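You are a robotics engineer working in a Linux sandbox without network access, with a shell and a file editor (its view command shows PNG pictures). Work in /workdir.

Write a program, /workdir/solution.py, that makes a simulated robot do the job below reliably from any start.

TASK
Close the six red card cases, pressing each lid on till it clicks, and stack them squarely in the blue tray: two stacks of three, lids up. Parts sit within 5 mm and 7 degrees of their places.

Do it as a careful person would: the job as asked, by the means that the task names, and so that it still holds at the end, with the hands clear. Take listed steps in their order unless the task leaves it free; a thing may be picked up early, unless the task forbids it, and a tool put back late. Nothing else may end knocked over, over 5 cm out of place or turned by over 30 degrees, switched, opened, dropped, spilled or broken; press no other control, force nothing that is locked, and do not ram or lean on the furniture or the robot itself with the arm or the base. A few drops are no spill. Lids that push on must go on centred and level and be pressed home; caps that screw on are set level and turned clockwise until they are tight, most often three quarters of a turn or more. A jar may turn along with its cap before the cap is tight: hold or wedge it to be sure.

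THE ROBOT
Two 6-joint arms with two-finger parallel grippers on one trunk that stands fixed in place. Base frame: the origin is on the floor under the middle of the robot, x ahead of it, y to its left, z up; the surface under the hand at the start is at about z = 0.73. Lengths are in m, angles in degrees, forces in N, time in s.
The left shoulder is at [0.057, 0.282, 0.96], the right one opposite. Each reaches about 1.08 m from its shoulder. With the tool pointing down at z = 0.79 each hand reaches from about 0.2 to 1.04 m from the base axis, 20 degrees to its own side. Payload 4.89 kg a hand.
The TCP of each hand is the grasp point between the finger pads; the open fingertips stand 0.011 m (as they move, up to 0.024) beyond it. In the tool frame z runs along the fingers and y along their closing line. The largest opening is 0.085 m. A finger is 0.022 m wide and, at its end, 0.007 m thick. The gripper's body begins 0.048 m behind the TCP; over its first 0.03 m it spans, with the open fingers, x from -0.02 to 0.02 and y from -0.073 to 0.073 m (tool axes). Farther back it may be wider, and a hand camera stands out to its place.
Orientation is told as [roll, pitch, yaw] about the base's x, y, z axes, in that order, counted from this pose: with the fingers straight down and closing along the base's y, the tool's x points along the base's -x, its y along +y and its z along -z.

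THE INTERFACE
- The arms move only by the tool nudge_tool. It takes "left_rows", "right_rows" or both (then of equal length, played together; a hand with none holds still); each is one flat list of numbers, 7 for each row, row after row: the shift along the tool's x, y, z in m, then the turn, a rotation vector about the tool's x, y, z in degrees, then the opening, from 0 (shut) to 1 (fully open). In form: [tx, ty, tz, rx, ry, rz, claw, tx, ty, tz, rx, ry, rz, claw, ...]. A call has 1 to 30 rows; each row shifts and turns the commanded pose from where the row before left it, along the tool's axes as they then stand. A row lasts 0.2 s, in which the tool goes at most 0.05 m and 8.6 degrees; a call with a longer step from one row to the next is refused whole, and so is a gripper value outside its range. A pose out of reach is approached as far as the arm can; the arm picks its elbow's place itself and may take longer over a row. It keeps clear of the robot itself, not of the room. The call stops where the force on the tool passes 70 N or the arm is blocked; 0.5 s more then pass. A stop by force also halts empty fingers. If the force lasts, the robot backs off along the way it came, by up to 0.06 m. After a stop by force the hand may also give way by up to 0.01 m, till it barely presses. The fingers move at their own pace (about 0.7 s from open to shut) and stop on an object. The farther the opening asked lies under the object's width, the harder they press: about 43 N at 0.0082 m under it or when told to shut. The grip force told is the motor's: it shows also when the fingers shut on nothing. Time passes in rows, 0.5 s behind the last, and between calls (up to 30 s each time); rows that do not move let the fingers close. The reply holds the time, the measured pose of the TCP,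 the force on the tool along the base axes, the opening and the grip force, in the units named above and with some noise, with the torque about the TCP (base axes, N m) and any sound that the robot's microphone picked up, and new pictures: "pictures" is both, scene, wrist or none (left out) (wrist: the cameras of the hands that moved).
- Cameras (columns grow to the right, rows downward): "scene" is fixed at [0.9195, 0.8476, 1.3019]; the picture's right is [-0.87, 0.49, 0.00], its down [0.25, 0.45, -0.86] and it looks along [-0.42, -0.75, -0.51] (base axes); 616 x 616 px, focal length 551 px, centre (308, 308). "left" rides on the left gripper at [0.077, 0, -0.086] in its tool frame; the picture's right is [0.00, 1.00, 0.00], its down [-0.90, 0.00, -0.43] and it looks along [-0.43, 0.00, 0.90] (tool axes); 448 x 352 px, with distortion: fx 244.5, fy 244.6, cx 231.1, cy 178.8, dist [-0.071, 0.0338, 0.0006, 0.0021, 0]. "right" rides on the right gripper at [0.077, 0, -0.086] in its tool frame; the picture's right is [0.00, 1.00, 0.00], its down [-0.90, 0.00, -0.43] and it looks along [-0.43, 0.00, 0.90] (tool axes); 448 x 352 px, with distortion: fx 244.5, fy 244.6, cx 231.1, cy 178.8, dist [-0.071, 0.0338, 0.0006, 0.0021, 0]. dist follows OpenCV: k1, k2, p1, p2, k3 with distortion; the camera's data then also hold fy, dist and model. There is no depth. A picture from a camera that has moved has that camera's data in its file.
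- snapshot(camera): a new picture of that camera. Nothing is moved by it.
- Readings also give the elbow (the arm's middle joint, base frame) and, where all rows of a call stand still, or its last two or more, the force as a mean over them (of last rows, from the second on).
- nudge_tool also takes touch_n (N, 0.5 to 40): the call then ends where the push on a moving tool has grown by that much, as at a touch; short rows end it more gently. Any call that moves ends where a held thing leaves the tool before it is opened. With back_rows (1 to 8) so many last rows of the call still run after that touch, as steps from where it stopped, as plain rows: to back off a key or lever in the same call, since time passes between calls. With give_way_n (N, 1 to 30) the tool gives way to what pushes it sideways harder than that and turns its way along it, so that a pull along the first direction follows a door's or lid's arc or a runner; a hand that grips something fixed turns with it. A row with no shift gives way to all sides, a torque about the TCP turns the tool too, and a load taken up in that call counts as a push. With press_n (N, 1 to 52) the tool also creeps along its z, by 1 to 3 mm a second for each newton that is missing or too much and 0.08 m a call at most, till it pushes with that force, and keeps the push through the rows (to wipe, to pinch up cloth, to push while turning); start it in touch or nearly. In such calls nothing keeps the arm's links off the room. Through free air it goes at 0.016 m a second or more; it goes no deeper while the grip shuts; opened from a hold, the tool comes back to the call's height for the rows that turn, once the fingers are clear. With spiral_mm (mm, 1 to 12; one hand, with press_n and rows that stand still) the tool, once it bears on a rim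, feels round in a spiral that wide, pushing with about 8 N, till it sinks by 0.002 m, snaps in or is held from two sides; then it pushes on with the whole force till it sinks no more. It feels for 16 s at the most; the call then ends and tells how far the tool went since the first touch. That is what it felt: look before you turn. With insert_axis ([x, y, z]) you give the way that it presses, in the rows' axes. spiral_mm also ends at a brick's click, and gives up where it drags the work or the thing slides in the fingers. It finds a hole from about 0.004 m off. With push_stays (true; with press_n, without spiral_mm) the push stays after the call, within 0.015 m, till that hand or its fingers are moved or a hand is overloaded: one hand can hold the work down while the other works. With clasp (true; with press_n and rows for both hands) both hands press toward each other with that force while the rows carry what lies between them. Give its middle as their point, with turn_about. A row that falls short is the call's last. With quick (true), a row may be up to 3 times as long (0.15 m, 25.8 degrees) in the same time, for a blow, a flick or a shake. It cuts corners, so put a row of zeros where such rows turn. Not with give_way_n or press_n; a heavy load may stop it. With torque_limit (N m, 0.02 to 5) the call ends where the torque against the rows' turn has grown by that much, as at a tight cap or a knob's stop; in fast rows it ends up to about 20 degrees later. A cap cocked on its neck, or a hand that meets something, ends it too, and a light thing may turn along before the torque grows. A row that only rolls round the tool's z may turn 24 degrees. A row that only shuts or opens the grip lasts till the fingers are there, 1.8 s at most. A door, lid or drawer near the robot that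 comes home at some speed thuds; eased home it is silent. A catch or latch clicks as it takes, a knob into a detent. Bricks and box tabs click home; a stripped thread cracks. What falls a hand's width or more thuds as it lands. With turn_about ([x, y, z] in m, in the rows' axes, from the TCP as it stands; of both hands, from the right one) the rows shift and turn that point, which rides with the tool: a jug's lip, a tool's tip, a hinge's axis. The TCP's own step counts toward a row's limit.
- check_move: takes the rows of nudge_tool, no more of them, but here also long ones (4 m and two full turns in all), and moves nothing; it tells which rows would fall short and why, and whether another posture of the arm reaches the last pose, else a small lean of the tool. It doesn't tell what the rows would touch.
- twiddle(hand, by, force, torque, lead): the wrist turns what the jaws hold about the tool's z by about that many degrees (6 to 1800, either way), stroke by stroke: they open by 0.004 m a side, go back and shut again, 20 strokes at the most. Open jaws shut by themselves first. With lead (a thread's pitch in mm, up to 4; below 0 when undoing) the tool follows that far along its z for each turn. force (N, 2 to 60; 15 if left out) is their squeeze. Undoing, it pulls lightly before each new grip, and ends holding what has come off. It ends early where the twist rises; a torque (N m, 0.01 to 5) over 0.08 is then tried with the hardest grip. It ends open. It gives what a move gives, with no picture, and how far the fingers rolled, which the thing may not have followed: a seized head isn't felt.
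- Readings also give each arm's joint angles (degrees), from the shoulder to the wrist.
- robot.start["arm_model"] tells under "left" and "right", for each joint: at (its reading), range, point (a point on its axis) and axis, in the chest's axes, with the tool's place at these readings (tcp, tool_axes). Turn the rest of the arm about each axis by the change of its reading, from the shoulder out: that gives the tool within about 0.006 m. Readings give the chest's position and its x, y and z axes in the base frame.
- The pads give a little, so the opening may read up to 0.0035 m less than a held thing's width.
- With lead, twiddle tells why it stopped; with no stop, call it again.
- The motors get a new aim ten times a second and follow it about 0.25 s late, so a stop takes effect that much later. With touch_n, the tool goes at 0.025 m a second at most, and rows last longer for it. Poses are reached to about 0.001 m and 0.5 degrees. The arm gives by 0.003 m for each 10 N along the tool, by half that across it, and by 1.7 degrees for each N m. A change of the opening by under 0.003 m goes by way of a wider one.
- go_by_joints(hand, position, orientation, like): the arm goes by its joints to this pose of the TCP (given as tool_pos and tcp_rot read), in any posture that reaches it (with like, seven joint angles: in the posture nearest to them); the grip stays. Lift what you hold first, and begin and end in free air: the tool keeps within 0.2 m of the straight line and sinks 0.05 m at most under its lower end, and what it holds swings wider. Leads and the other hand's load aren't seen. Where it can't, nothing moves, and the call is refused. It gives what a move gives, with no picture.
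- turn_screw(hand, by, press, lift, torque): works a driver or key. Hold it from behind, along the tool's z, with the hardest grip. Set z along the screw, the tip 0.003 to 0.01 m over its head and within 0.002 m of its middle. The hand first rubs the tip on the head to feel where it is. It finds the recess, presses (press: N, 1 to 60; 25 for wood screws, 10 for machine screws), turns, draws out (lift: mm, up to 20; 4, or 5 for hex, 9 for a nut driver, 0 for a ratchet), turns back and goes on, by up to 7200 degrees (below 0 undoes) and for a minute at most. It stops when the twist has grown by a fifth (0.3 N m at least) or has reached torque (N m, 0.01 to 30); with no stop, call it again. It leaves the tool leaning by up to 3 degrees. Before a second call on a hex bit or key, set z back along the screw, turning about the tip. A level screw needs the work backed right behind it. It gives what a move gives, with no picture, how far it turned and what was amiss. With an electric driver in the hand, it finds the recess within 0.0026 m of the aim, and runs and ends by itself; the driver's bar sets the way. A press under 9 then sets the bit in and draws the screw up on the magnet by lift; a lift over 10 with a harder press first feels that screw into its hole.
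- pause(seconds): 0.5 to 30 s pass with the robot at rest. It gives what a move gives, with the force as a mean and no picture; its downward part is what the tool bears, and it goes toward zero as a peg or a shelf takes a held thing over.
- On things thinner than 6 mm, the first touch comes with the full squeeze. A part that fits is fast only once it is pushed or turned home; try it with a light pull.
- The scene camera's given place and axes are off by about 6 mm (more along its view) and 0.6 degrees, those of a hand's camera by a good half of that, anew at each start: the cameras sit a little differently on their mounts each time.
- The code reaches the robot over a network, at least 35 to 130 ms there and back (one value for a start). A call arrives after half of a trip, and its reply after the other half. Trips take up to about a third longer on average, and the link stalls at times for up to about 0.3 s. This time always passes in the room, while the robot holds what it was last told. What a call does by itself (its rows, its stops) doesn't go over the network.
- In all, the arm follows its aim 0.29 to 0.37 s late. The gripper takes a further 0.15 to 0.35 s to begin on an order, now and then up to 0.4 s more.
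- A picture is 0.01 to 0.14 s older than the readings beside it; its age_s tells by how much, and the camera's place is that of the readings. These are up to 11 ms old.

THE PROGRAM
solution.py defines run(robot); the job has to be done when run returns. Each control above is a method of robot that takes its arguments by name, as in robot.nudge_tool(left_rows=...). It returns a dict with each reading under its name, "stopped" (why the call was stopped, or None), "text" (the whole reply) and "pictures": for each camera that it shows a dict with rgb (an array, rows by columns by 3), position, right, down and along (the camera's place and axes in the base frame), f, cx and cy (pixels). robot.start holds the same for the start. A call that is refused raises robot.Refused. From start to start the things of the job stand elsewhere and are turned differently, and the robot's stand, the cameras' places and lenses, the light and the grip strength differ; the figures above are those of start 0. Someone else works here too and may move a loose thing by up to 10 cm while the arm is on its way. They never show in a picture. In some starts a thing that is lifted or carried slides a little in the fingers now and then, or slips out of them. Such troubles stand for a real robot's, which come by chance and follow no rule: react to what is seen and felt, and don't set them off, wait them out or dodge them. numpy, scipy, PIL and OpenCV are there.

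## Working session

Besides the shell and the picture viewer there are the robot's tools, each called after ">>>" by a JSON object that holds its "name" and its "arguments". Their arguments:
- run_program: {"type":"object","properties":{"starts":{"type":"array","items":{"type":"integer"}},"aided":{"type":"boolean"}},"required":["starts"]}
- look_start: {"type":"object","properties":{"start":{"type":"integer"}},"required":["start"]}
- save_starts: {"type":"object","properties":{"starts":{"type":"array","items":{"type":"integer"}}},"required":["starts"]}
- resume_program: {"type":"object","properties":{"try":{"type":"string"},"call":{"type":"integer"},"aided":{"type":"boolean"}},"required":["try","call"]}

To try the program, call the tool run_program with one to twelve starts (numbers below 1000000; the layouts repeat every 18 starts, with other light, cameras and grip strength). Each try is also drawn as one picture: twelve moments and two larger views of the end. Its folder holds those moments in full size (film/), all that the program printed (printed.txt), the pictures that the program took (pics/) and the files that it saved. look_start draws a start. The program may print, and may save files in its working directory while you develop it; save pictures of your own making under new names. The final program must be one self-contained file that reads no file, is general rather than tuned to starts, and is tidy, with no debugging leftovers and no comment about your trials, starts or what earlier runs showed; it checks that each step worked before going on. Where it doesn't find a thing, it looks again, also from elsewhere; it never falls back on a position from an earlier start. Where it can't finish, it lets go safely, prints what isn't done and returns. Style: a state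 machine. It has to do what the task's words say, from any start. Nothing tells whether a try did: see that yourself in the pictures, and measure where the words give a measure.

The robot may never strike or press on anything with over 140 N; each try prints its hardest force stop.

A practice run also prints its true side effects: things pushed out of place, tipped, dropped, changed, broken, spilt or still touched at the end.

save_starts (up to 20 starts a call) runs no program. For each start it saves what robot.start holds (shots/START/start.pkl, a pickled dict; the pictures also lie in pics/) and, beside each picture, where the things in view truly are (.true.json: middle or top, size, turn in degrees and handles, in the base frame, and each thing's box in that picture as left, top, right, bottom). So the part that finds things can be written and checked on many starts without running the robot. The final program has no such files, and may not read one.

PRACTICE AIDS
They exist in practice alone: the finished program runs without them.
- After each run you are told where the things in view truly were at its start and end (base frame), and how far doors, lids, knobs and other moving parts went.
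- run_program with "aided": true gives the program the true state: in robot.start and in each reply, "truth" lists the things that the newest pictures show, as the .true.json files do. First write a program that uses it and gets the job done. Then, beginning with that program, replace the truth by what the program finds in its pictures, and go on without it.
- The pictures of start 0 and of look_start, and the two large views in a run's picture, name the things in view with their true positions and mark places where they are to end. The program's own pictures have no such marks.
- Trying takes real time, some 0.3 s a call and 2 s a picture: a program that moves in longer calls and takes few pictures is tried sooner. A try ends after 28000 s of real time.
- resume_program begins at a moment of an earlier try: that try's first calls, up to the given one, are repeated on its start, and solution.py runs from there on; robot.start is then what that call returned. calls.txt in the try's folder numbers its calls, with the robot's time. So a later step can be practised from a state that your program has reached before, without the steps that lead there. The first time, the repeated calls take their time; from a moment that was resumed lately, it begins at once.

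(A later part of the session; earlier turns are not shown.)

>>> {"name": "run_program", "arguments": {"starts": [216,217,218,219,220,221,222,223,224]}}

```text
start 216: the program ran to its end; ended at 682 s after 418 calls; force stops 0; side effects: none; picture: runs/028_start216/film.png
truly, at the start (base frame, m): red case base middle [0.568, 0.108, 0.753], turned -57.0 degrees; red case base middle [0.703, 0.367, 0.753], turned 87.0 degrees; red case base middle [0.585, -0.038, 0.753], turned 6.0 degrees; red case base middle [0.559, -0.425, 0.753], turned 82.0 degrees; red case base middle [0.704, -0.198, 0.753], turned 94.0 degrees; red case base middle [0.816, -0.355, 0.753], turned -88.0 degrees; red case lid middle [0.588, 0.44, 0.753], turned 108.0 degrees; red case lid middle [0.703, 0.208, 0.753], turned 92.0 degrees; red case lid middle [0.817, 0.365, 0.753], turned -88.0 degrees; red case lid middle [0.575, -0.18, 0.753], turned 16.0 degrees; red case lid middle [0.703, -0.357, 0.753], turned -93.0 degrees; red case lid middle [0.818, -0.195, 0.753], turned 88.0 degrees; stacking tray middle [0.748, 0.005, 0.749], turned -90.0 degrees; closing kit board middle [0.708, 0.005, 0.748], turned -90.0 degrees
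truly, at the end (base frame, m): red case base middle [0.748, 0.065, 0.784], turned -179.0 degrees; red case base middle [0.749, 0.065, 0.809], turned 0.0 degrees; red case base middle [0.748, 0.064, 0.759], turned 0.0 degrees; red case base middle [0.75, -0.051, 0.784], turned -179.0 degrees; red case base middle [0.751, -0.052, 0.809], turned 0.0 degrees; red case lid middle [0.748, 0.064, 0.762], turned 0.0 degrees; red case lid middle [0.748, 0.065, 0.787], turned 1.0 degrees; red case lid middle [0.747, -0.052, 0.762], turned -180.0 degrees; red case lid middle [0.75, -0.051, 0.787], turned -179.0 degrees; red case lid middle [0.749, 0.065, 0.812], turned 0.0 degrees; red case lid middle [0.751, -0.052, 0.812], turned -180.0 degrees
Done: six closed cases stand in the tray, in two stacks of three.

start 217: the program ran to its end; ended at 607 s after 371 calls; force stops 0; side effects: none; picture: runs/028_start217/film.png
truly, at the start (base frame, m): red case base middle [0.532, 0.156, 0.753], turned 132.0 degrees; red case base middle [0.653, 0.467, 0.753], turned 87.0 degrees; red case base middle [0.766, 0.305, 0.753], turned -92.0 degrees; red case base middle [0.537, -0.194, 0.753], turned 109.0 degrees; red case base middle [0.654, -0.098, 0.753], turned 94.0 degrees; red case base middle [0.779, -0.344, 0.752], turned -84.0 degrees; red case lid middle [0.508, 0.456, 0.753], turned 79.0 degrees; red case lid middle [0.653, 0.308, 0.753], turned 92.0 degrees; red case lid middle [0.767, 0.465, 0.753], turned -88.0 degrees; red case lid middle [0.52, -0.012, 0.753], turned -61.0 degrees; red case lid middle [0.653, -0.257, 0.753], turned -93.0 degrees; red case lid middle [0.768, -0.095, 0.753], turned 88.0 degrees; closing kit board middle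 [0.658, 0.105, 0.748], turned -90.0 degrees; stacking tray middle [0.698, 0.105, 0.749], turned -90.0 degrees
truly, at the end (base frame, m): red case base middle [0.699, 0.163, 0.759], turned -180.0 degrees; red case base middle [0.698, 0.164, 0.809], turned 0.0 degrees; red case base middle [0.699, 0.047, 0.809], turned -180.0 degrees; red case base middle [0.699, 0.163, 0.784], turned 180.0 degrees; red case base middle [0.7, 0.047, 0.784], turned -180.0 degrees; red case lid middle [0.698, 0.164, 0.812], turned 0.0 degrees; red case lid middle [0.699, 0.163, 0.762], turned -180.0 degrees; red case lid middle [0.7, 0.047, 0.787], turned -180.0 degrees; red case lid middle [0.699, 0.163, 0.787], turned 0.0 degrees; red case lid middle [0.699, 0.047, 0.812], turned 0.0 degrees; red case lid middle [0.699, 0.047, 0.762], turned -180.0 degrees
Done: six closed cases stand in the tray, in two stacks of three.

start 218: the program ran to its end; ended at 708 s after 453 calls; force stops 0; side effects: none; picture: runs/028_start218/film.png
truly, at the start (base frame, m): red case base middle [0.636, 0.01, 0.753], turned -30.0 degrees; red case base middle [0.753, 0.417, 0.753], turned 87.0 degrees; red case base middle [0.866, 0.255, 0.753], turned -92.0 degrees; red case base middle [0.62, -0.389, 0.753], turned -78.0 degrees; red case base middle [0.754, -0.148, 0.753], turned 94.0 degrees; red case base middle [0.866, -0.305, 0.753], turned -88.0 degrees; red case lid middle [0.604, 0.492, 0.75], turned -86.0 degrees; red case lid middle [0.713, 0.261, 0.753], turned -142.0 degrees; red case lid middle [0.867, 0.415, 0.753], turned -88.0 degrees; red case lid middle [0.632, -0.203, 0.753], turned 77.0 degrees; red case lid middle [0.753, -0.307, 0.753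], turned -93.0 degrees; red case lid middle [0.868, -0.145, 0.753], turned 88.0 degrees; closing kit board middle [0.758, 0.055, 0.748], turned -90.0 degrees; stacking tray middle [0.798, 0.055, 0.749], turned -90.0 degrees
truly, at the end (base frame, m): red case base middle [0.799, 0.113, 0.784], turned 0.0 degrees; red case base middle [0.798, 0.113, 0.759], turned 180.0 degrees; red case base middle [0.8, -0.003, 0.809], turned 0.0 degrees; red case base middle [0.799, -0.002, 0.784], turned -180.0 degrees; red case base middle [0.799, 0.113, 0.809], turned 0.0 degrees; red case lid middle [0.799, 0.113, 0.787], turned 180.0 degrees; red case lid middle [0.798, -0.002, 0.762], turned 180.0 degrees; red case lid middle [0.799, -0.002, 0.787], turned -179.0 degrees; red case lid middle [0.799, 0.113, 0.812], turned 180.0 degrees; red case lid middle [0.798, 0.113, 0.762], turned 180.0 degrees; red case lid middle [0.8, -0.003, 0.812], turned -180.0 degrees; reject base with a missing corner middle [0.47, 0.76, 0.861], turned 98.0 degrees; ribbed case lid middle [0.32, 0.79, 0.864], turned -7.0 degrees; card case middle [0.32, 0.79, 0.861], turned -7.0 degrees
Done: six closed cases stand in the tray, in two stacks of three.

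start 219: the program ran to its end; ended at 707 s after 416 calls; force stops 0; side effects: none; picture: runs/028_start219/film.png
truly, at the start (base frame, m): red case base middle [0.541, 0.31, 0.753], turned -87.0 degrees; red case base middle [0.653, 0.467, 0.753], turned 87.0 degrees; red case base middle [0.766, 0.305, 0.753], turned -92.0 degrees; red case base middle [0.54, -0.257, 0.753], turned -93.0 degrees; red case base middle [0.542, 0.114, 0.753], turned 169.0 degrees; red case base middle [0.766, -0.255, 0.753], turned -88.0 degrees; red case lid middle [0.536, 0.554, 0.752], turned -67.0 degrees; red case lid middle [0.653, 0.308, 0.753], turned 92.0 degrees; red case lid middle [0.767, 0.465, 0.753], turned -88.0 degrees; red case lid middle [0.539, -0.098, 0.753], turned -88.0 degrees; red case lid middle [0.653, -0.257, 0.753], turned -93.0 degrees; red case lid middle [0.768, -0.095, 0.753], turned 88.0 degrees; stacking tray middle [0.698, 0.105, 0.749], turned -90.0 degrees; closing kit board middle [0.658, 0.105, 0.748], turned -90.0 degrees
truly, at the end (base frame, m): red case base middle [0.7, 0.165, 0.759], turned 0.0 degrees; red case base middle [0.697, 0.163, 0.809], turned 0.0 degrees; red case base middle [0.698, 0.049, 0.784], turned 180.0 degrees; red case base middle [0.697, 0.164, 0.784], turned -1.0 degrees; red case base middle [0.699, 0.048, 0.809], turned 0.0 degrees; red case lid middle [0.697, 0.163, 0.812], turned 180.0 degrees; red case lid middle [0.698, 0.049, 0.787], turned 0.0 degrees; red case lid middle [0.697, 0.049, 0.762], turned -180.0 degrees; red case lid middle [0.697, 0.164, 0.787], turned -1.0 degrees; red case lid middle [0.7, 0.165, 0.762], turned 0.0 degrees; red case lid middle [0.699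, 0.048, 0.812], turned 180.0 degrees; reject base with a missing corner middle [0.37, 0.81, 0.861], turned 98.0 degrees
CLOSE: the lid is no longer held as it was taken
Done: six closed cases stand in the tray, in two stacks of three.

start 220: the program ran to its end; ended at 658 s after 400 calls; force stops 0; side effects: none; picture: runs/028_start220/film.png
truly, at the start (base frame, m): red case base middle [0.573, 0.033, 0.753], turned -50.0 degrees; red case base middle [0.703, 0.417, 0.753], turned 87.0 degrees; red case base middle [0.816, 0.255, 0.753], turned -92.0 degrees; red case base middle [0.59, -0.307, 0.753], turned -93.0 degrees; red case base middle [0.704, -0.148, 0.753], turned 94.0 degrees; red case base middle [0.816, -0.305, 0.753], turned -88.0 degrees; red case lid middle [0.574, 0.333, 0.753], turned 160.0 degrees; red case lid middle [0.703, 0.258, 0.753], turned 92.0 degrees; red case lid middle [0.817, 0.415, 0.753], turned -88.0 degrees; red case lid middle [0.569, -0.147, 0.753], turned -53.0 degrees; red case lid middle [0.703, -0.307, 0.753], turned -93.0 degrees; red case lid middle [0.818, -0.145, 0.753], turned 88.0 degrees; closing kit board middle [0.708, 0.055, 0.748], turned -90.0 degrees; stacking tray middle [0.748, 0.055, 0.749], turned -90.0 degrees
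truly, at the end (base frame, m): red case base middle [0.748, 0.112, 0.784], turned 0.0 degrees; red case base middle [0.747, 0.114, 0.759], turned 180.0 degrees; red case base middle [0.747, -0.004, 0.809], turned 0.0 degrees; red case base middle [0.748, -0.005, 0.784], turned 180.0 degrees; red case base middle [0.749, 0.112, 0.809], turned 0.0 degrees; red case lid middle [0.75, -0.004, 0.762], turned 0.0 degrees; red case lid middle [0.748, 0.112, 0.787], turned 0.0 degrees; red case lid middle [0.748, -0.005, 0.787], turned 180.0 degrees; red case lid middle [0.747, -0.004, 0.812], turned 0.0 degrees; red case lid middle [0.747, 0.114, 0.762], turned 180.0 degrees; red case lid middle [0.749, 0.112, 0.812], turned -180.0 degrees
Done: six closed cases stand in the tray, in two stacks of three.

start 221: the program ran to its end; ended at 640 s after 364 calls; force stops 0; side effects: none; picture: runs/028_start221/film.png
truly, at the start (base frame, m): red case base middle [0.681, 0.197, 0.753], turned 90.0 degrees; red case base middle [0.813, 0.396, 0.753], turned 85.0 degrees; red case base middle [0.832, 0.206, 0.753], turned 161.0 degrees; red case base middle [0.664, -0.333, 0.753], turned -175.0 degrees; red case base middle [0.804, -0.198, 0.753], turned 94.0 degrees; red case base middle [0.916, -0.355, 0.753], turned -88.0 degrees; red case lid middle [0.686, 0.449, 0.752], turned -113.0 degrees; red case lid middle [0.674, 0.018, 0.753], turned 135.0 degrees; red case lid middle [0.917, 0.365, 0.753], turned -88.0 degrees; red case lid middle [0.666, -0.134, 0.753], turned -8.0 degrees; red case lid middle [0.803, -0.357, 0.753], turned -93.0 degrees; red case lid middle [0.918, -0.195, 0.753], turned 88.0 degrees; closing kit board middle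 [0.808, 0.005, 0.748], turned -90.0 degrees; stacking tray middle [0.848, 0.005, 0.749], turned -90.0 degrees
truly, at the end (base frame, m): red case base middle [0.848, 0.063, 0.759], turned 0.0 degrees; red case base middle [0.847, 0.064, 0.784], turned 0.0 degrees; red case base middle [0.848, 0.064, 0.809], turned 0.0 degrees; red case base middle [0.849, -0.053, 0.784], turned -180.0 degrees; red case base middle [0.849, -0.052, 0.809], turned 0.0 degrees; red case lid middle [0.848, 0.063, 0.762], turned -180.0 degrees; red case lid middle [0.849, -0.052, 0.762], turned 180.0 degrees; red case lid middle [0.849, -0.053, 0.787], turned -180.0 degrees; red case lid middle [0.848, 0.064, 0.812], turned -180.0 degrees; red case lid middle [0.847, 0.064, 0.787], turned -180.0 degrees; red case lid middle [0.849, -0.052, 0.812], turned -180.0 degrees
Done: six closed cases stand in the tray, in two stacks of three.

start 222: the program ran to its end; ended at 851 s after 491 calls; force stops 0; side effects: none; picture: runs/028_start222/film.png
truly, at the start (base frame, m): red case base middle [0.722, 0.219, 0.753], turned -108.0 degrees; red case base middle [0.853, 0.417, 0.753], turned 87.0 degrees; red case base middle [0.966, 0.255, 0.753], turned -92.0 degrees; red case base middle [0.729, -0.367, 0.753], turned 67.0 degrees; red case base middle [0.742, -0.159, 0.753], turned 179.0 degrees; red case base middle [0.966, -0.305, 0.753], turned -88.0 degrees; red case lid middle [0.738, 0.417, 0.753], turned -92.0 degrees; red case lid middle [0.853, 0.258, 0.753], turned 92.0 degrees; red case lid middle [0.967, 0.415, 0.753], turned -88.0 degrees; red case lid middle [0.767, 0.05, 0.753], turned -98.0 degrees; red case lid middle [0.853, -0.307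, 0.753], turned -93.0 degrees; red case lid middle [0.968, -0.145, 0.753], turned 88.0 degrees
truly, at the end (base frame, m): red case base middle [0.897, 0.112, 0.784], turned 180.0 degrees; red case base middle [0.898, 0.111, 0.809], turned 0.0 degrees; red case base middle [0.898, 0.112, 0.759], turned 180.0 degrees; red case base middle [0.899, -0.003, 0.784], turned 179.0 degrees; red case base middle [0.897, -0.004, 0.809], turned 0.0 degrees; red case lid middle [0.898, 0.111, 0.812], turned 180.0 degrees; red case lid middle [0.897, -0.003, 0.762], turned 180.0 degrees; red case lid middle [0.899, -0.003, 0.787], turned 179.0 degrees; red case lid middle [0.897, -0.004, 0.812], turned 0.0 degrees; red case lid middle [0.897, 0.112, 0.787], turned 0.0 degrees; red case lid middle [0.898, 0.112, 0.762], turned -1.0 degrees
Done: six closed cases stand in the tray, in two stacks of three.

start 223: the program ran to its end; ended at 702 s after 428 calls; force stops 0; side effects: none; picture: runs/028_start223/film.png
truly, at the start (base frame, m): red case base middle [0.599, -0.006, 0.753], turned -1.0 degrees; red case base middle [0.699, 0.421, 0.753], turned 66.0 degrees; red case base middle [0.816, 0.205, 0.753], turned -92.0 degrees; red case base middle [0.577, -0.328, 0.753], turned 9.0 degrees; red case base middle [0.704, -0.198, 0.753], turned 94.0 degrees; red case base middle [0.816, -0.355, 0.753], turned -88.0 degrees; red case lid middle [0.574, 0.373, 0.753], turned -83.0 degrees; red case lid middle [0.703, 0.208, 0.753], turned 92.0 degrees; red case lid middle [0.817, 0.365, 0.753], turned -88.0 degrees; red case lid middle [0.594, -0.125, 0.753], turned 93.0 degrees; red case lid middle [0.703, -0.357, 0.753], turned -93.0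 degrees; red case lid middle [0.818, -0.195, 0.753], turned 88.0 degrees; closing kit board middle [0.708, 0.005, 0.748], turned -90.0 degrees; stacking tray middle [0.748, 0.005, 0.749], turned -90.0 degrees
truly, at the end (base frame, m): red case base middle [0.749, 0.063, 0.759], turned 0.0 degrees; red case base middle [0.748, 0.063, 0.784], turned -180.0 degrees; red case base middle [0.746, -0.053, 0.809], turned -180.0 degrees; red case base middle [0.748, -0.054, 0.784], turned 180.0 degrees; red case base middle [0.748, 0.064, 0.809], turned 0.0 degrees; red case lid middle [0.749, 0.063, 0.762], turned -180.0 degrees; red case lid middle [0.746, -0.053, 0.812], turned -180.0 degrees; red case lid middle [0.748, -0.054, 0.787], turned -180.0 degrees; red case lid middle [0.748, -0.052, 0.762], turned 0.0 degrees; red case lid middle [0.748, 0.063, 0.787], turned -180.0 degrees; red case lid middle [0.748, 0.064, 0.812], turned 180.0 degrees
Done: six closed cases stand in the tray, in two stacks of three.

start 224: the program ran to its end; ended at 833 s after 473 calls; force stops 0; side effects: none; picture: runs/028_start224/film.png
truly, at the start (base frame, m): red case base middle [0.749, 0.22, 0.753], turned 23.0 degrees; red case base middle [1.004, 0.293, 0.753], turned 42.0 degrees; red case base middle [0.969, 0.098, 0.753], turned -137.0 degrees; red case base middle [0.342, -0.189, 0.752], turned -150.0 degrees; red case base middle [0.59, -0.097, 0.753], turned 124.0 degrees; red case base middle [0.573, -0.298, 0.753], turned -133.0 degrees; red case lid middle [0.951, 0.431, 0.75], turned -163.0 degrees; red case lid middle [0.892, 0.18, 0.753], turned 47.0 degrees; red case lid middle [1.083, 0.21, 0.753], turned -133.0 degrees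; red case lid middle [0.552, 0.052, 0.753], turned -141.0 degrees; red case lid middle [0.492, -0.219, 0.753], turned -138.0 degrees; red case lid middle [0.688, -0.186, 0.753], turned 43.0 degrees; stacking tray middle [0.78, 0.005, 0.749], turned -135.0 degrees; closing kit board middle [0.752, 0.033, 0.748], turned -135.0 degrees
truly, at the end (base frame, m): red case base middle [0.82, 0.044, 0.784], turned 135.0 degrees; red case base middle [0.739, -0.036, 0.784], turned 135.0 degrees; red case base middle [0.738, -0.037, 0.759], turned -45.0 degrees; red case base middle [0.821, 0.045, 0.809], turned -45.0 degrees; red case base middle [0.821, 0.044, 0.759], turned 135.0 degrees; red case base middle [0.738, -0.036, 0.809], turned -45.0 degrees; red case lid middle [0.82, 0.044, 0.787], turned -45.0 degrees; red case lid middle [0.821, 0.045, 0.812], turned 135.0 degrees; red case lid middle [0.739, -0.036, 0.787], turned -45.0 degrees; red case lid middle [0.738, -0.036, 0.812], turned -45.0 degrees; red case lid middle [0.821, 0.044, 0.762], turned 135.0 degrees; red case lid middle [0.738, -0.037, 0.762], turned 135.0 degrees; blue t-shirt middle [0.786, -0.564, 0.774]
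SLIDE: the base is not where it was
Done: six closed cases stand in the tray, in two stacks of three.
```

>>> {"name": "run_program", "arguments": {"starts": [225,226,227,228,229,230,231,232,233]}}

```text
start 225: the program ran to its end; ended at 771 s after 462 calls; force stops 0; side effects: none; picture: runs/029_start225/film.png
truly, at the start (base frame, m): red case base middle [0.641, 0.21, 0.753], turned -87.0 degrees; red case base middle [0.753, 0.367, 0.753], turned 87.0 degrees; red case base middle [0.866, 0.205, 0.753], turned -92.0 degrees; red case base middle [0.613, -0.403, 0.753], turned -1.0 degrees; red case base middle [0.754, -0.198, 0.753], turned 94.0 degrees; red case base middle [0.869, -0.298, 0.753], turned -97.0 degrees; red case lid middle [0.638, 0.367, 0.753], turned -92.0 degrees; red case lid middle [0.753, 0.208, 0.753], turned 92.0 degrees; red case lid middle [0.867, 0.365, 0.753], turned -88.0 degrees; red case lid middle [0.639, -0.198, 0.753], turned -88.0 degrees; red case lid middle [0.753, -0.357, 0.753], turned -93.0 degrees; red case lid middle [0.642, 0.045, 0.753], turned 157.0 degrees; closing kit board middle [0.758, 0.005, 0.748], turned -90.0 degrees; stacking tray middle [0.798, 0.005, 0.749], turned -90.0 degrees
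truly, at the end (base frame, m): red case base middle [0.799, 0.063, 0.784], turned -180.0 degrees; red case base middle [0.798, 0.063, 0.809], turned 0.0 degrees; red case base middle [0.799, 0.063, 0.759], turned 180.0 degrees; red case base middle [0.797, -0.053, 0.809], turned -180.0 degrees; red case base middle [0.798, -0.053, 0.784], turned 0.0 degrees; red case lid middle [0.799, 0.063, 0.762], turned 180.0 degrees; red case lid middle [0.799, 0.063, 0.787], turned 0.0 degrees; red case lid middle [0.797, -0.054, 0.762], turned 180.0 degrees; red case lid middle [0.797, -0.053, 0.812], turned 0.0 degrees; red case lid middle [0.798, 0.063, 0.812], turned 0.0 degrees; red case lid middle [0.798, -0.053, 0.787], turned -180.0 degrees
CLOSE: the lid is no longer held as it was taken
MOVE: the base slipped out of the right hand
Done: six closed cases stand in the tray, in two stacks of three.

start 226: the program ran to its end; ended at 610 s after 385 calls; force stops 0; side effects: none; picture: runs/029_start226/film.png
truly, at the start (base frame, m): red case base middle [0.625, 0.243, 0.753], turned 99.0 degrees; red case base middle [0.753, 0.367, 0.753], turned 87.0 degrees; red case base middle [0.866, 0.205, 0.753], turned -92.0 degrees; red case base middle [0.64, -0.357, 0.753], turned -93.0 degrees; red case base middle [0.734, -0.2, 0.753], turned 117.0 degrees; red case base middle [0.866, -0.355, 0.753], turned -88.0 degrees; red case lid middle [0.618, 0.407, 0.753], turned -75.0 degrees; red case lid middle [0.753, 0.208, 0.753], turned 92.0 degrees; red case lid middle [0.867, 0.365, 0.753], turned -88.0 degrees; red case lid middle [0.594, -0.178, 0.753], turned 91.0 degrees; red case lid middle [0.753, -0.357, 0.753], turned -93.0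 degrees; red case lid middle [0.868, -0.195, 0.753], turned 88.0 degrees; closing kit board middle [0.758, 0.005, 0.748], turned -90.0 degrees; stacking tray middle [0.798, 0.005, 0.749], turned -90.0 degrees
truly, at the end (base frame, m): red case base middle [0.798, 0.064, 0.784], turned 0.0 degrees; red case base middle [0.799, 0.064, 0.809], turned 0.0 degrees; red case base middle [0.8, 0.064, 0.759], turned -180.0 degrees; red case base middle [0.801, -0.053, 0.784], turned 0.0 degrees; red case base middle [0.799, -0.052, 0.759], turned -180.0 degrees; red case base middle [0.799, -0.053, 0.809], turned 0.0 degrees; red case lid middle [0.799, 0.064, 0.812], turned 180.0 degrees; red case lid middle [0.798, 0.064, 0.787], turned 0.0 degrees; red case lid middle [0.799, -0.052, 0.762], turned -180.0 degrees; red case lid middle [0.801, -0.053, 0.787], turned 180.0 degrees; red case lid middle [0.8, 0.064, 0.762], turned 0.0 degrees; red case lid middle [0.799, -0.053, 0.812], turned -180.0 degrees; reject base with a missing corner middle [0.47, 0.71, 0.861], turned 98.0 degrees; ribbed case lid middle [0.32, 0.74, 0.864], turned -7.0 degrees; card case middle [0.32, 0.74, 0.861], turned -7.0 degrees
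CLOSE: the lid is no longer held as it was taken
Done: six closed cases stand in the tray, in two stacks of three.

start 227: the program ran to its end; ended at 675 s after 382 calls; force stops 0; side effects: none; picture: runs/029_start227/film.png
truly, at the start (base frame, m): red case base middle [0.769, 0.179, 0.753], turned 128.0 degrees; red case base middle [1.004, 0.222, 0.753], turned 42.0 degrees; red case base middle [0.969, 0.027, 0.753], turned -137.0 degrees; red case base middle [0.412, -0.21, 0.753], turned -138.0 degrees; red case base middle [0.627, -0.196, 0.753], turned -142.0 degrees; red case base middle [0.573, -0.369, 0.753], turned -133.0 degrees; red case lid middle [0.948, 0.356, 0.752], turned 58.0 degrees; red case lid middle [0.892, 0.109, 0.753], turned 47.0 degrees; red case lid middle [1.083, 0.14, 0.753], turned -133.0 degrees; red case lid middle [0.524, -0.097, 0.753], turned -133.0 degrees; red case lid middle [0.492, -0.29, 0.753], turned -138.0 degrees; red case lid middle [0.668, 0.056, 0.753], turned 147.0 degrees; stacking tray middle [0.78, -0.066, 0.749], turned -135.0 degrees; closing kit board middle [0.752, -0.038, 0.748], turned -135.0 degrees; blue t-shirt middle [0.786, -0.635, 0.774]
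truly, at the end (base frame, m): red case base middle [0.821, -0.025, 0.759], turned 135.0 degrees; red case base middle [0.82, -0.024, 0.784], turned 135.0 degrees; red case base middle [0.822, -0.024, 0.809], turned -45.0 degrees; red case base middle [0.739, -0.106, 0.784], turned -46.0 degrees; red case base middle [0.739, -0.107, 0.809], turned -45.0 degrees; red case lid middle [0.739, -0.106, 0.787], turned 134.0 degrees; red case lid middle [0.82, -0.024, 0.787], turned 135.0 degrees; red case lid middle [0.74, -0.106, 0.762], turned -45.0 degrees; red case lid middle [0.739, -0.107, 0.812], turned -45.0 degrees; red case lid middle [0.822, -0.024, 0.812], turned -45.0 degrees; red case lid middle [0.821, -0.025, 0.762], turned 135.0 degrees
Done: six closed cases stand in the tray, in two stacks of three.

start 228: the program ran to its end; ended at 695 s after 412 calls; force stops 0; side effects: none; picture: runs/029_start228/film.png
truly, at the start (base frame, m): red case base middle [0.641, 0.21, 0.753], turned -87.0 degrees; red case base middle [0.753, 0.367, 0.753], turned 87.0 degrees; red case base middle [0.857, 0.21, 0.753], turned 99.0 degrees; red case base middle [0.62, -0.374, 0.753], turned 16.0 degrees; red case base middle [0.754, -0.198, 0.753], turned 94.0 degrees; red case base middle [0.866, -0.38, 0.753], turned -89.0 degrees; red case lid middle [0.638, 0.367, 0.753], turned -92.0 degrees; red case lid middle [0.634, 0.052, 0.753], turned -77.0 degrees; red case lid middle [0.867, 0.365, 0.753], turned -88.0 degrees; red case lid middle [0.624, -0.103, 0.753], turned 80.0 degrees; red case lid middle [0.753, -0.357, 0.753], turned -93.0 degrees; red case lid middle [0.868, -0.195, 0.753], turned 88.0 degrees
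truly, at the end (base frame, m): red case base middle [0.799, 0.063, 0.759], turned -180.0 degrees; red case base middle [0.796, 0.062, 0.809], turned 0.0 degrees; red case base middle [0.8, 0.063, 0.784], turned 0.0 degrees; red case base middle [0.797, -0.053, 0.784], turned 180.0 degrees; red case base middle [0.797, -0.053, 0.809], turned 0.0 degrees; red case lid middle [0.796, 0.062, 0.812], turned 180.0 degrees; red case lid middle [0.799, 0.063, 0.762], turned -180.0 degrees; red case lid middle [0.798, -0.053, 0.762], turned 180.0 degrees; red case lid middle [0.797, -0.053, 0.787], turned 180.0 degrees; red case lid middle [0.8, 0.063, 0.787], turned -180.0 degrees; red case lid middle [0.797, -0.053, 0.812], turned -180.0 degrees; reject base with a missing corner middle [0.47, 0.71, 0.861], turned 98.0 degrees; ribbed case lid middle [0.32, 0.74, 0.864], turned -7.0 degrees; card case middle [0.32, 0.74, 0.861], turned -7.0 degrees
Done: six closed cases stand in the tray, in two stacks of three.

start 229: the program ran to its end; ended at 594 s after 365 calls; force stops 0; side effects: none; picture: runs/029_start229/film.png
truly, at the start (base frame, m): red case base middle [0.632, 0.198, 0.753], turned -107.0 degrees; red case base middle [0.753, 0.417, 0.753], turned 87.0 degrees; red case base middle [0.866, 0.255, 0.753], turned -92.0 degrees; red case base middle [0.64, -0.307, 0.753], turned -93.0 degrees; red case base middle [0.754, -0.148, 0.753], turned 94.0 degrees; red case base middle [0.866, -0.305, 0.753], turned -88.0 degrees; red case lid middle [0.627, 0.438, 0.753], turned -3.0 degrees; red case lid middle [0.753, 0.258, 0.753], turned 92.0 degrees; red case lid middle [0.867, 0.415, 0.753], turned -88.0 degrees; red case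 lid middle [0.639, -0.148, 0.753], turned -88.0 degrees; red case lid middle [0.753, -0.307, 0.753], turned -93.0 degrees; red case lid middle [0.868, -0.145, 0.753], turned 88.0 degrees; closing kit board middle [0.758, 0.055, 0.748], turned -90.0 degrees; stacking tray middle [0.798, 0.055, 0.749], turned -90.0 degrees
truly, at the end (base frame, m): red case base middle [0.797, 0.112, 0.759], turned -180.0 degrees; red case base middle [0.797, 0.113, 0.784], turned -1.0 degrees; red case base middle [0.798, -0.003, 0.809], turned 0.0 degrees; red case base middle [0.799, -0.003, 0.784], turned 180.0 degrees; red case base middle [0.797, 0.112, 0.809], turned -1.0 degrees; red case lid middle [0.797, 0.112, 0.762], turned 0.0 degrees; red case lid middle [0.797, 0.113, 0.787], turned -1.0 degrees; red case lid middle [0.799, -0.003, 0.787], turned 180.0 degrees; red case lid middle [0.798, -0.003, 0.812], turned 0.0 degrees; red case lid middle [0.8, -0.002, 0.762], turned 180.0 degrees; red case lid middle [0.797, 0.112, 0.812], turned 180.0 degrees; reject base with a missing corner middle [0.47, 0.76, 0.861], turned 98.0 degrees; ribbed case lid middle [0.32, 0.79, 0.864], turned -7.0 degrees; card case middle [0.32, 0.79, 0.861], turned -7.0 degrees
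Done: six closed cases stand in the tray, in two stacks of three.

start 230: the program ran to its end; ended at 675 s after 391 calls; force stops 0; side effects: none; picture: runs/029_start230/film.png
truly, at the start (base frame, m): red case base middle [0.626, 0.236, 0.753], turned 165.0 degrees; red case base middle [0.753, 0.417, 0.753], turned 87.0 degrees; red case base middle [0.866, 0.255, 0.753], turned -92.0 degrees; red case base middle [0.64, -0.307, 0.753], turned -93.0 degrees; red case base middle [0.754, -0.148, 0.753], turned 94.0 degrees; red case base middle [0.866, -0.305, 0.753], turned -88.0 degrees; red case lid middle [0.638, 0.417, 0.753], turned -92.0 degrees; red case lid middle [0.753, 0.258, 0.753], turned 92.0 degrees; red case lid middle [0.867, 0.415, 0.753], turned -88.0 degrees; red case lid middle [0.605, 0.095, 0.753], turned 98.0 degrees; red case lid middle [0.753, -0.307, 0.753], turned -93.0 degrees; red case lid middle [0.868, -0.145, 0.753], turned 88.0 degrees; closing kit board middle [0.758, 0.055, 0.748], turned -90.0 degrees; stacking tray middle [0.798, 0.055, 0.749], turned -90.0 degrees
truly, at the end (base frame, m): red case base middle [0.797, 0.113, 0.784], turned 0.0 degrees; red case base middle [0.798, 0.113, 0.759], turned 179.0 degrees; red case base middle [0.799, -0.004, 0.809], turned 0.0 degrees; red case base middle [0.798, -0.003, 0.784], turned -179.0 degrees; red case base middle [0.797, 0.114, 0.809], turned 0.0 degrees; red case lid middle [0.798, 0.113, 0.762], turned 179.0 degrees; red case lid middle [0.798, -0.003, 0.762], turned 1.0 degrees; red case lid middle [0.798, -0.003, 0.787], turned -180.0 degrees; red case lid middle [0.799, -0.004, 0.812], turned -180.0 degrees; red case lid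 middle [0.797, 0.113, 0.787], turned 0.0 degrees; red case lid middle [0.797, 0.114, 0.812], turned -180.0 degrees; reject base with a missing corner middle [0.47, 0.76, 0.861], turned 98.0 degrees; ribbed case lid middle [0.32, 0.79, 0.864], turned -7.0 degrees
Done: six closed cases stand in the tray, in two stacks of three.

start 231: the program ran to its end; ended at 667 s after 387 calls; force stops 0; side effects: none; picture: runs/029_start231/film.png
truly, at the start (base frame, m): red case base middle [0.673, 0.232, 0.753], turned -115.0 degrees; red case base middle [0.794, 0.531, 0.753], turned -101.0 degrees; red case base middle [0.916, 0.305, 0.753], turned -92.0 degrees; red case base middle [0.677, -0.35, 0.751], turned -119.0 degrees; red case base middle [0.804, -0.098, 0.753], turned 94.0 degrees; red case base middle [0.916, -0.255, 0.753], turned -88.0 degrees; red case lid middle [0.659, 0.563, 0.749], turned 103.0 degrees; red case lid middle [0.803, 0.308, 0.753], turned 92.0 degrees; red case lid middle [0.917, 0.465, 0.753], turned -88.0 degrees; red case lid middle [0.675, -0.056, 0.753], turned -163.0 degrees; red case lid middle [0.803, -0.257, 0.753], turned -93.0 degrees; red case lid middle [0.918, -0.095, 0.753], turned 88.0 degrees; closing kit board middle [0.808, 0.105, 0.748], turned -90.0 degrees; stacking tray middle [0.848, 0.105, 0.749], turned -90.0 degrees
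truly, at the end (base frame, m): red case base middle [0.847, 0.162, 0.759], turned -180.0 degrees; red case base middle [0.847, 0.046, 0.784], turned 180.0 degrees; red case base middle [0.85, 0.162, 0.784], turned -1.0 degrees; red case base middle [0.846, 0.047, 0.809], turned 180.0 degrees; red case base middle [0.848, 0.163, 0.809], turned 0.0 degrees; red case lid middle [0.847, 0.046, 0.787], turned 0.0 degrees; red case lid middle [0.85, 0.162, 0.787], turned 180.0 degrees; red case lid middle [0.846, 0.047, 0.812], turned 180.0 degrees; red case lid middle [0.848, 0.163, 0.812], turned 0.0 degrees; red case lid middle [0.847, 0.162, 0.762], turned -180.0 degrees; red case lid middle [0.847, 0.047, 0.762], turned 180.0 degrees
Done: six closed cases stand in the tray, in two stacks of three.

start 232: the program ran to its end; ended at 741 s after 421 calls; force stops 0; side effects: none; picture: runs/029_start232/film.png
truly, at the start (base frame, m): red case base middle [0.741, 0.21, 0.753], turned -87.0 degrees; red case base middle [0.853, 0.367, 0.753], turned 87.0 degrees; red case base middle [0.966, 0.205, 0.753], turned -92.0 degrees; red case base middle [0.74, -0.357, 0.753], turned -93.0 degrees; red case base middle [0.87, -0.202, 0.753], turned 112.0 degrees; red case base middle [0.966, -0.355, 0.753], turned -88.0 degrees; red case lid middle [0.738, 0.367, 0.753], turned -92.0 degrees; red case lid middle [0.853, 0.208, 0.753], turned 92.0 degrees; red case lid middle [0.967, 0.365, 0.753], turned -88.0 degrees; red case lid middle [0.739, -0.198, 0.753], turned -88.0 degrees; red case lid middle [0.853, -0.357, 0.753], turned -93.0 degrees; red case lid middle [0.735, -0.048, 0.753], turned -94.0 degrees; closing kit board middle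 [0.858, 0.005, 0.748], turned -90.0 degrees; stacking tray middle [0.898, 0.005, 0.749], turned -90.0 degrees
truly, at the end (base frame, m): red case base middle [0.897, 0.063, 0.784], turned -180.0 degrees; red case base middle [0.898, 0.063, 0.809], turned 0.0 degrees; red case base middle [0.899, 0.062, 0.759], turned 180.0 degrees; red case base middle [0.897, -0.054, 0.784], turned 0.0 degrees; red case base middle [0.898, -0.053, 0.759], turned -180.0 degrees; red case base middle [0.898, -0.053, 0.809], turned 0.0 degrees; red case lid middle [0.899, 0.062, 0.762], turned 180.0 degrees; red case lid middle [0.898, 0.063, 0.812], turned 0.0 degrees; red case lid middle [0.898, -0.053, 0.812], turned -1.0 degrees; red case lid middle [0.897, -0.054, 0.787], turned 0.0 degrees; red case lid middle [0.897, 0.063, 0.787], turned -180.0 degrees; red case lid middle [0.898, -0.053, 0.762], turned 0.0 degrees; ribbed case lid middle [0.42, 0.74, 0.864], turned -7.0 degrees; reject base with a missing corner middle [0.57, 0.71, 0.861], turned 98.0 degrees; card case middle [0.42, 0.74, 0.861], turned -7.0 degrees
PICK: a finger comes down on something
Done: six closed cases stand in the tray, in two stacks of three.

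start 233: the program ran to its end; ended at 672 s after 400 calls; force stops 0; side effects: none; picture: runs/029_start233/film.png
truly, at the start (base frame, m): red case base middle [0.629, 0.193, 0.753], turned 103.0 degrees; red case base middle [0.747, 0.487, 0.753], turned -90.0 degrees; red case base middle [0.866, 0.255, 0.753], turned -92.0 degrees; red case base middle [0.614, -0.373, 0.753], turned -92.0 degrees; red case base middle [0.754, -0.148, 0.753], turned 94.0 degrees; red case base middle [0.866, -0.305, 0.753], turned -88.0 degrees; red case lid middle [0.618, 0.378, 0.753], turned 59.0 degrees; red case lid middle [0.753, 0.258, 0.753], turned 92.0 degrees; red case lid middle [0.867, 0.415, 0.753], turned -88.0 degrees; red case lid middle [0.639, -0.148, 0.753], turned -88.0 degrees; red case lid middle [0.753, -0.307, 0.753], turned -93.0 degrees; red case lid middle [0.868, -0.145, 0.753], turned 88.0 degrees; closing kit board middle [0.758, 0.055, 0.748], turned -90.0 degrees; stacking tray middle [0.798, 0.055, 0.749], turned -90.0 degrees
truly, at the end (base frame, m): red case base middle [0.8, 0.113, 0.784], turned 0.0 degrees; red case base middle [0.799, 0.113, 0.759], turned 180.0 degrees; red case base middle [0.798, -0.003, 0.784], turned -180.0 degrees; red case base middle [0.797, -0.004, 0.809], turned -180.0 degrees; red case base middle [0.798, 0.113, 0.809], turned 1.0 degrees; red case lid middle [0.798, -0.004, 0.762], turned 0.0 degrees; red case lid middle [0.8, 0.113, 0.787], turned 0.0 degrees; red case lid middle [0.797, -0.004, 0.812], turned 180.0 degrees; red case lid middle [0.798, -0.003, 0.787], turned -180.0 degrees; red case lid middle [0.799, 0.113, 0.762], turned 180.0 degrees; red case lid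 middle [0.798, 0.113, 0.812], turned -179.0 degrees
Done: six closed cases stand in the tray, in two stacks of three.
```

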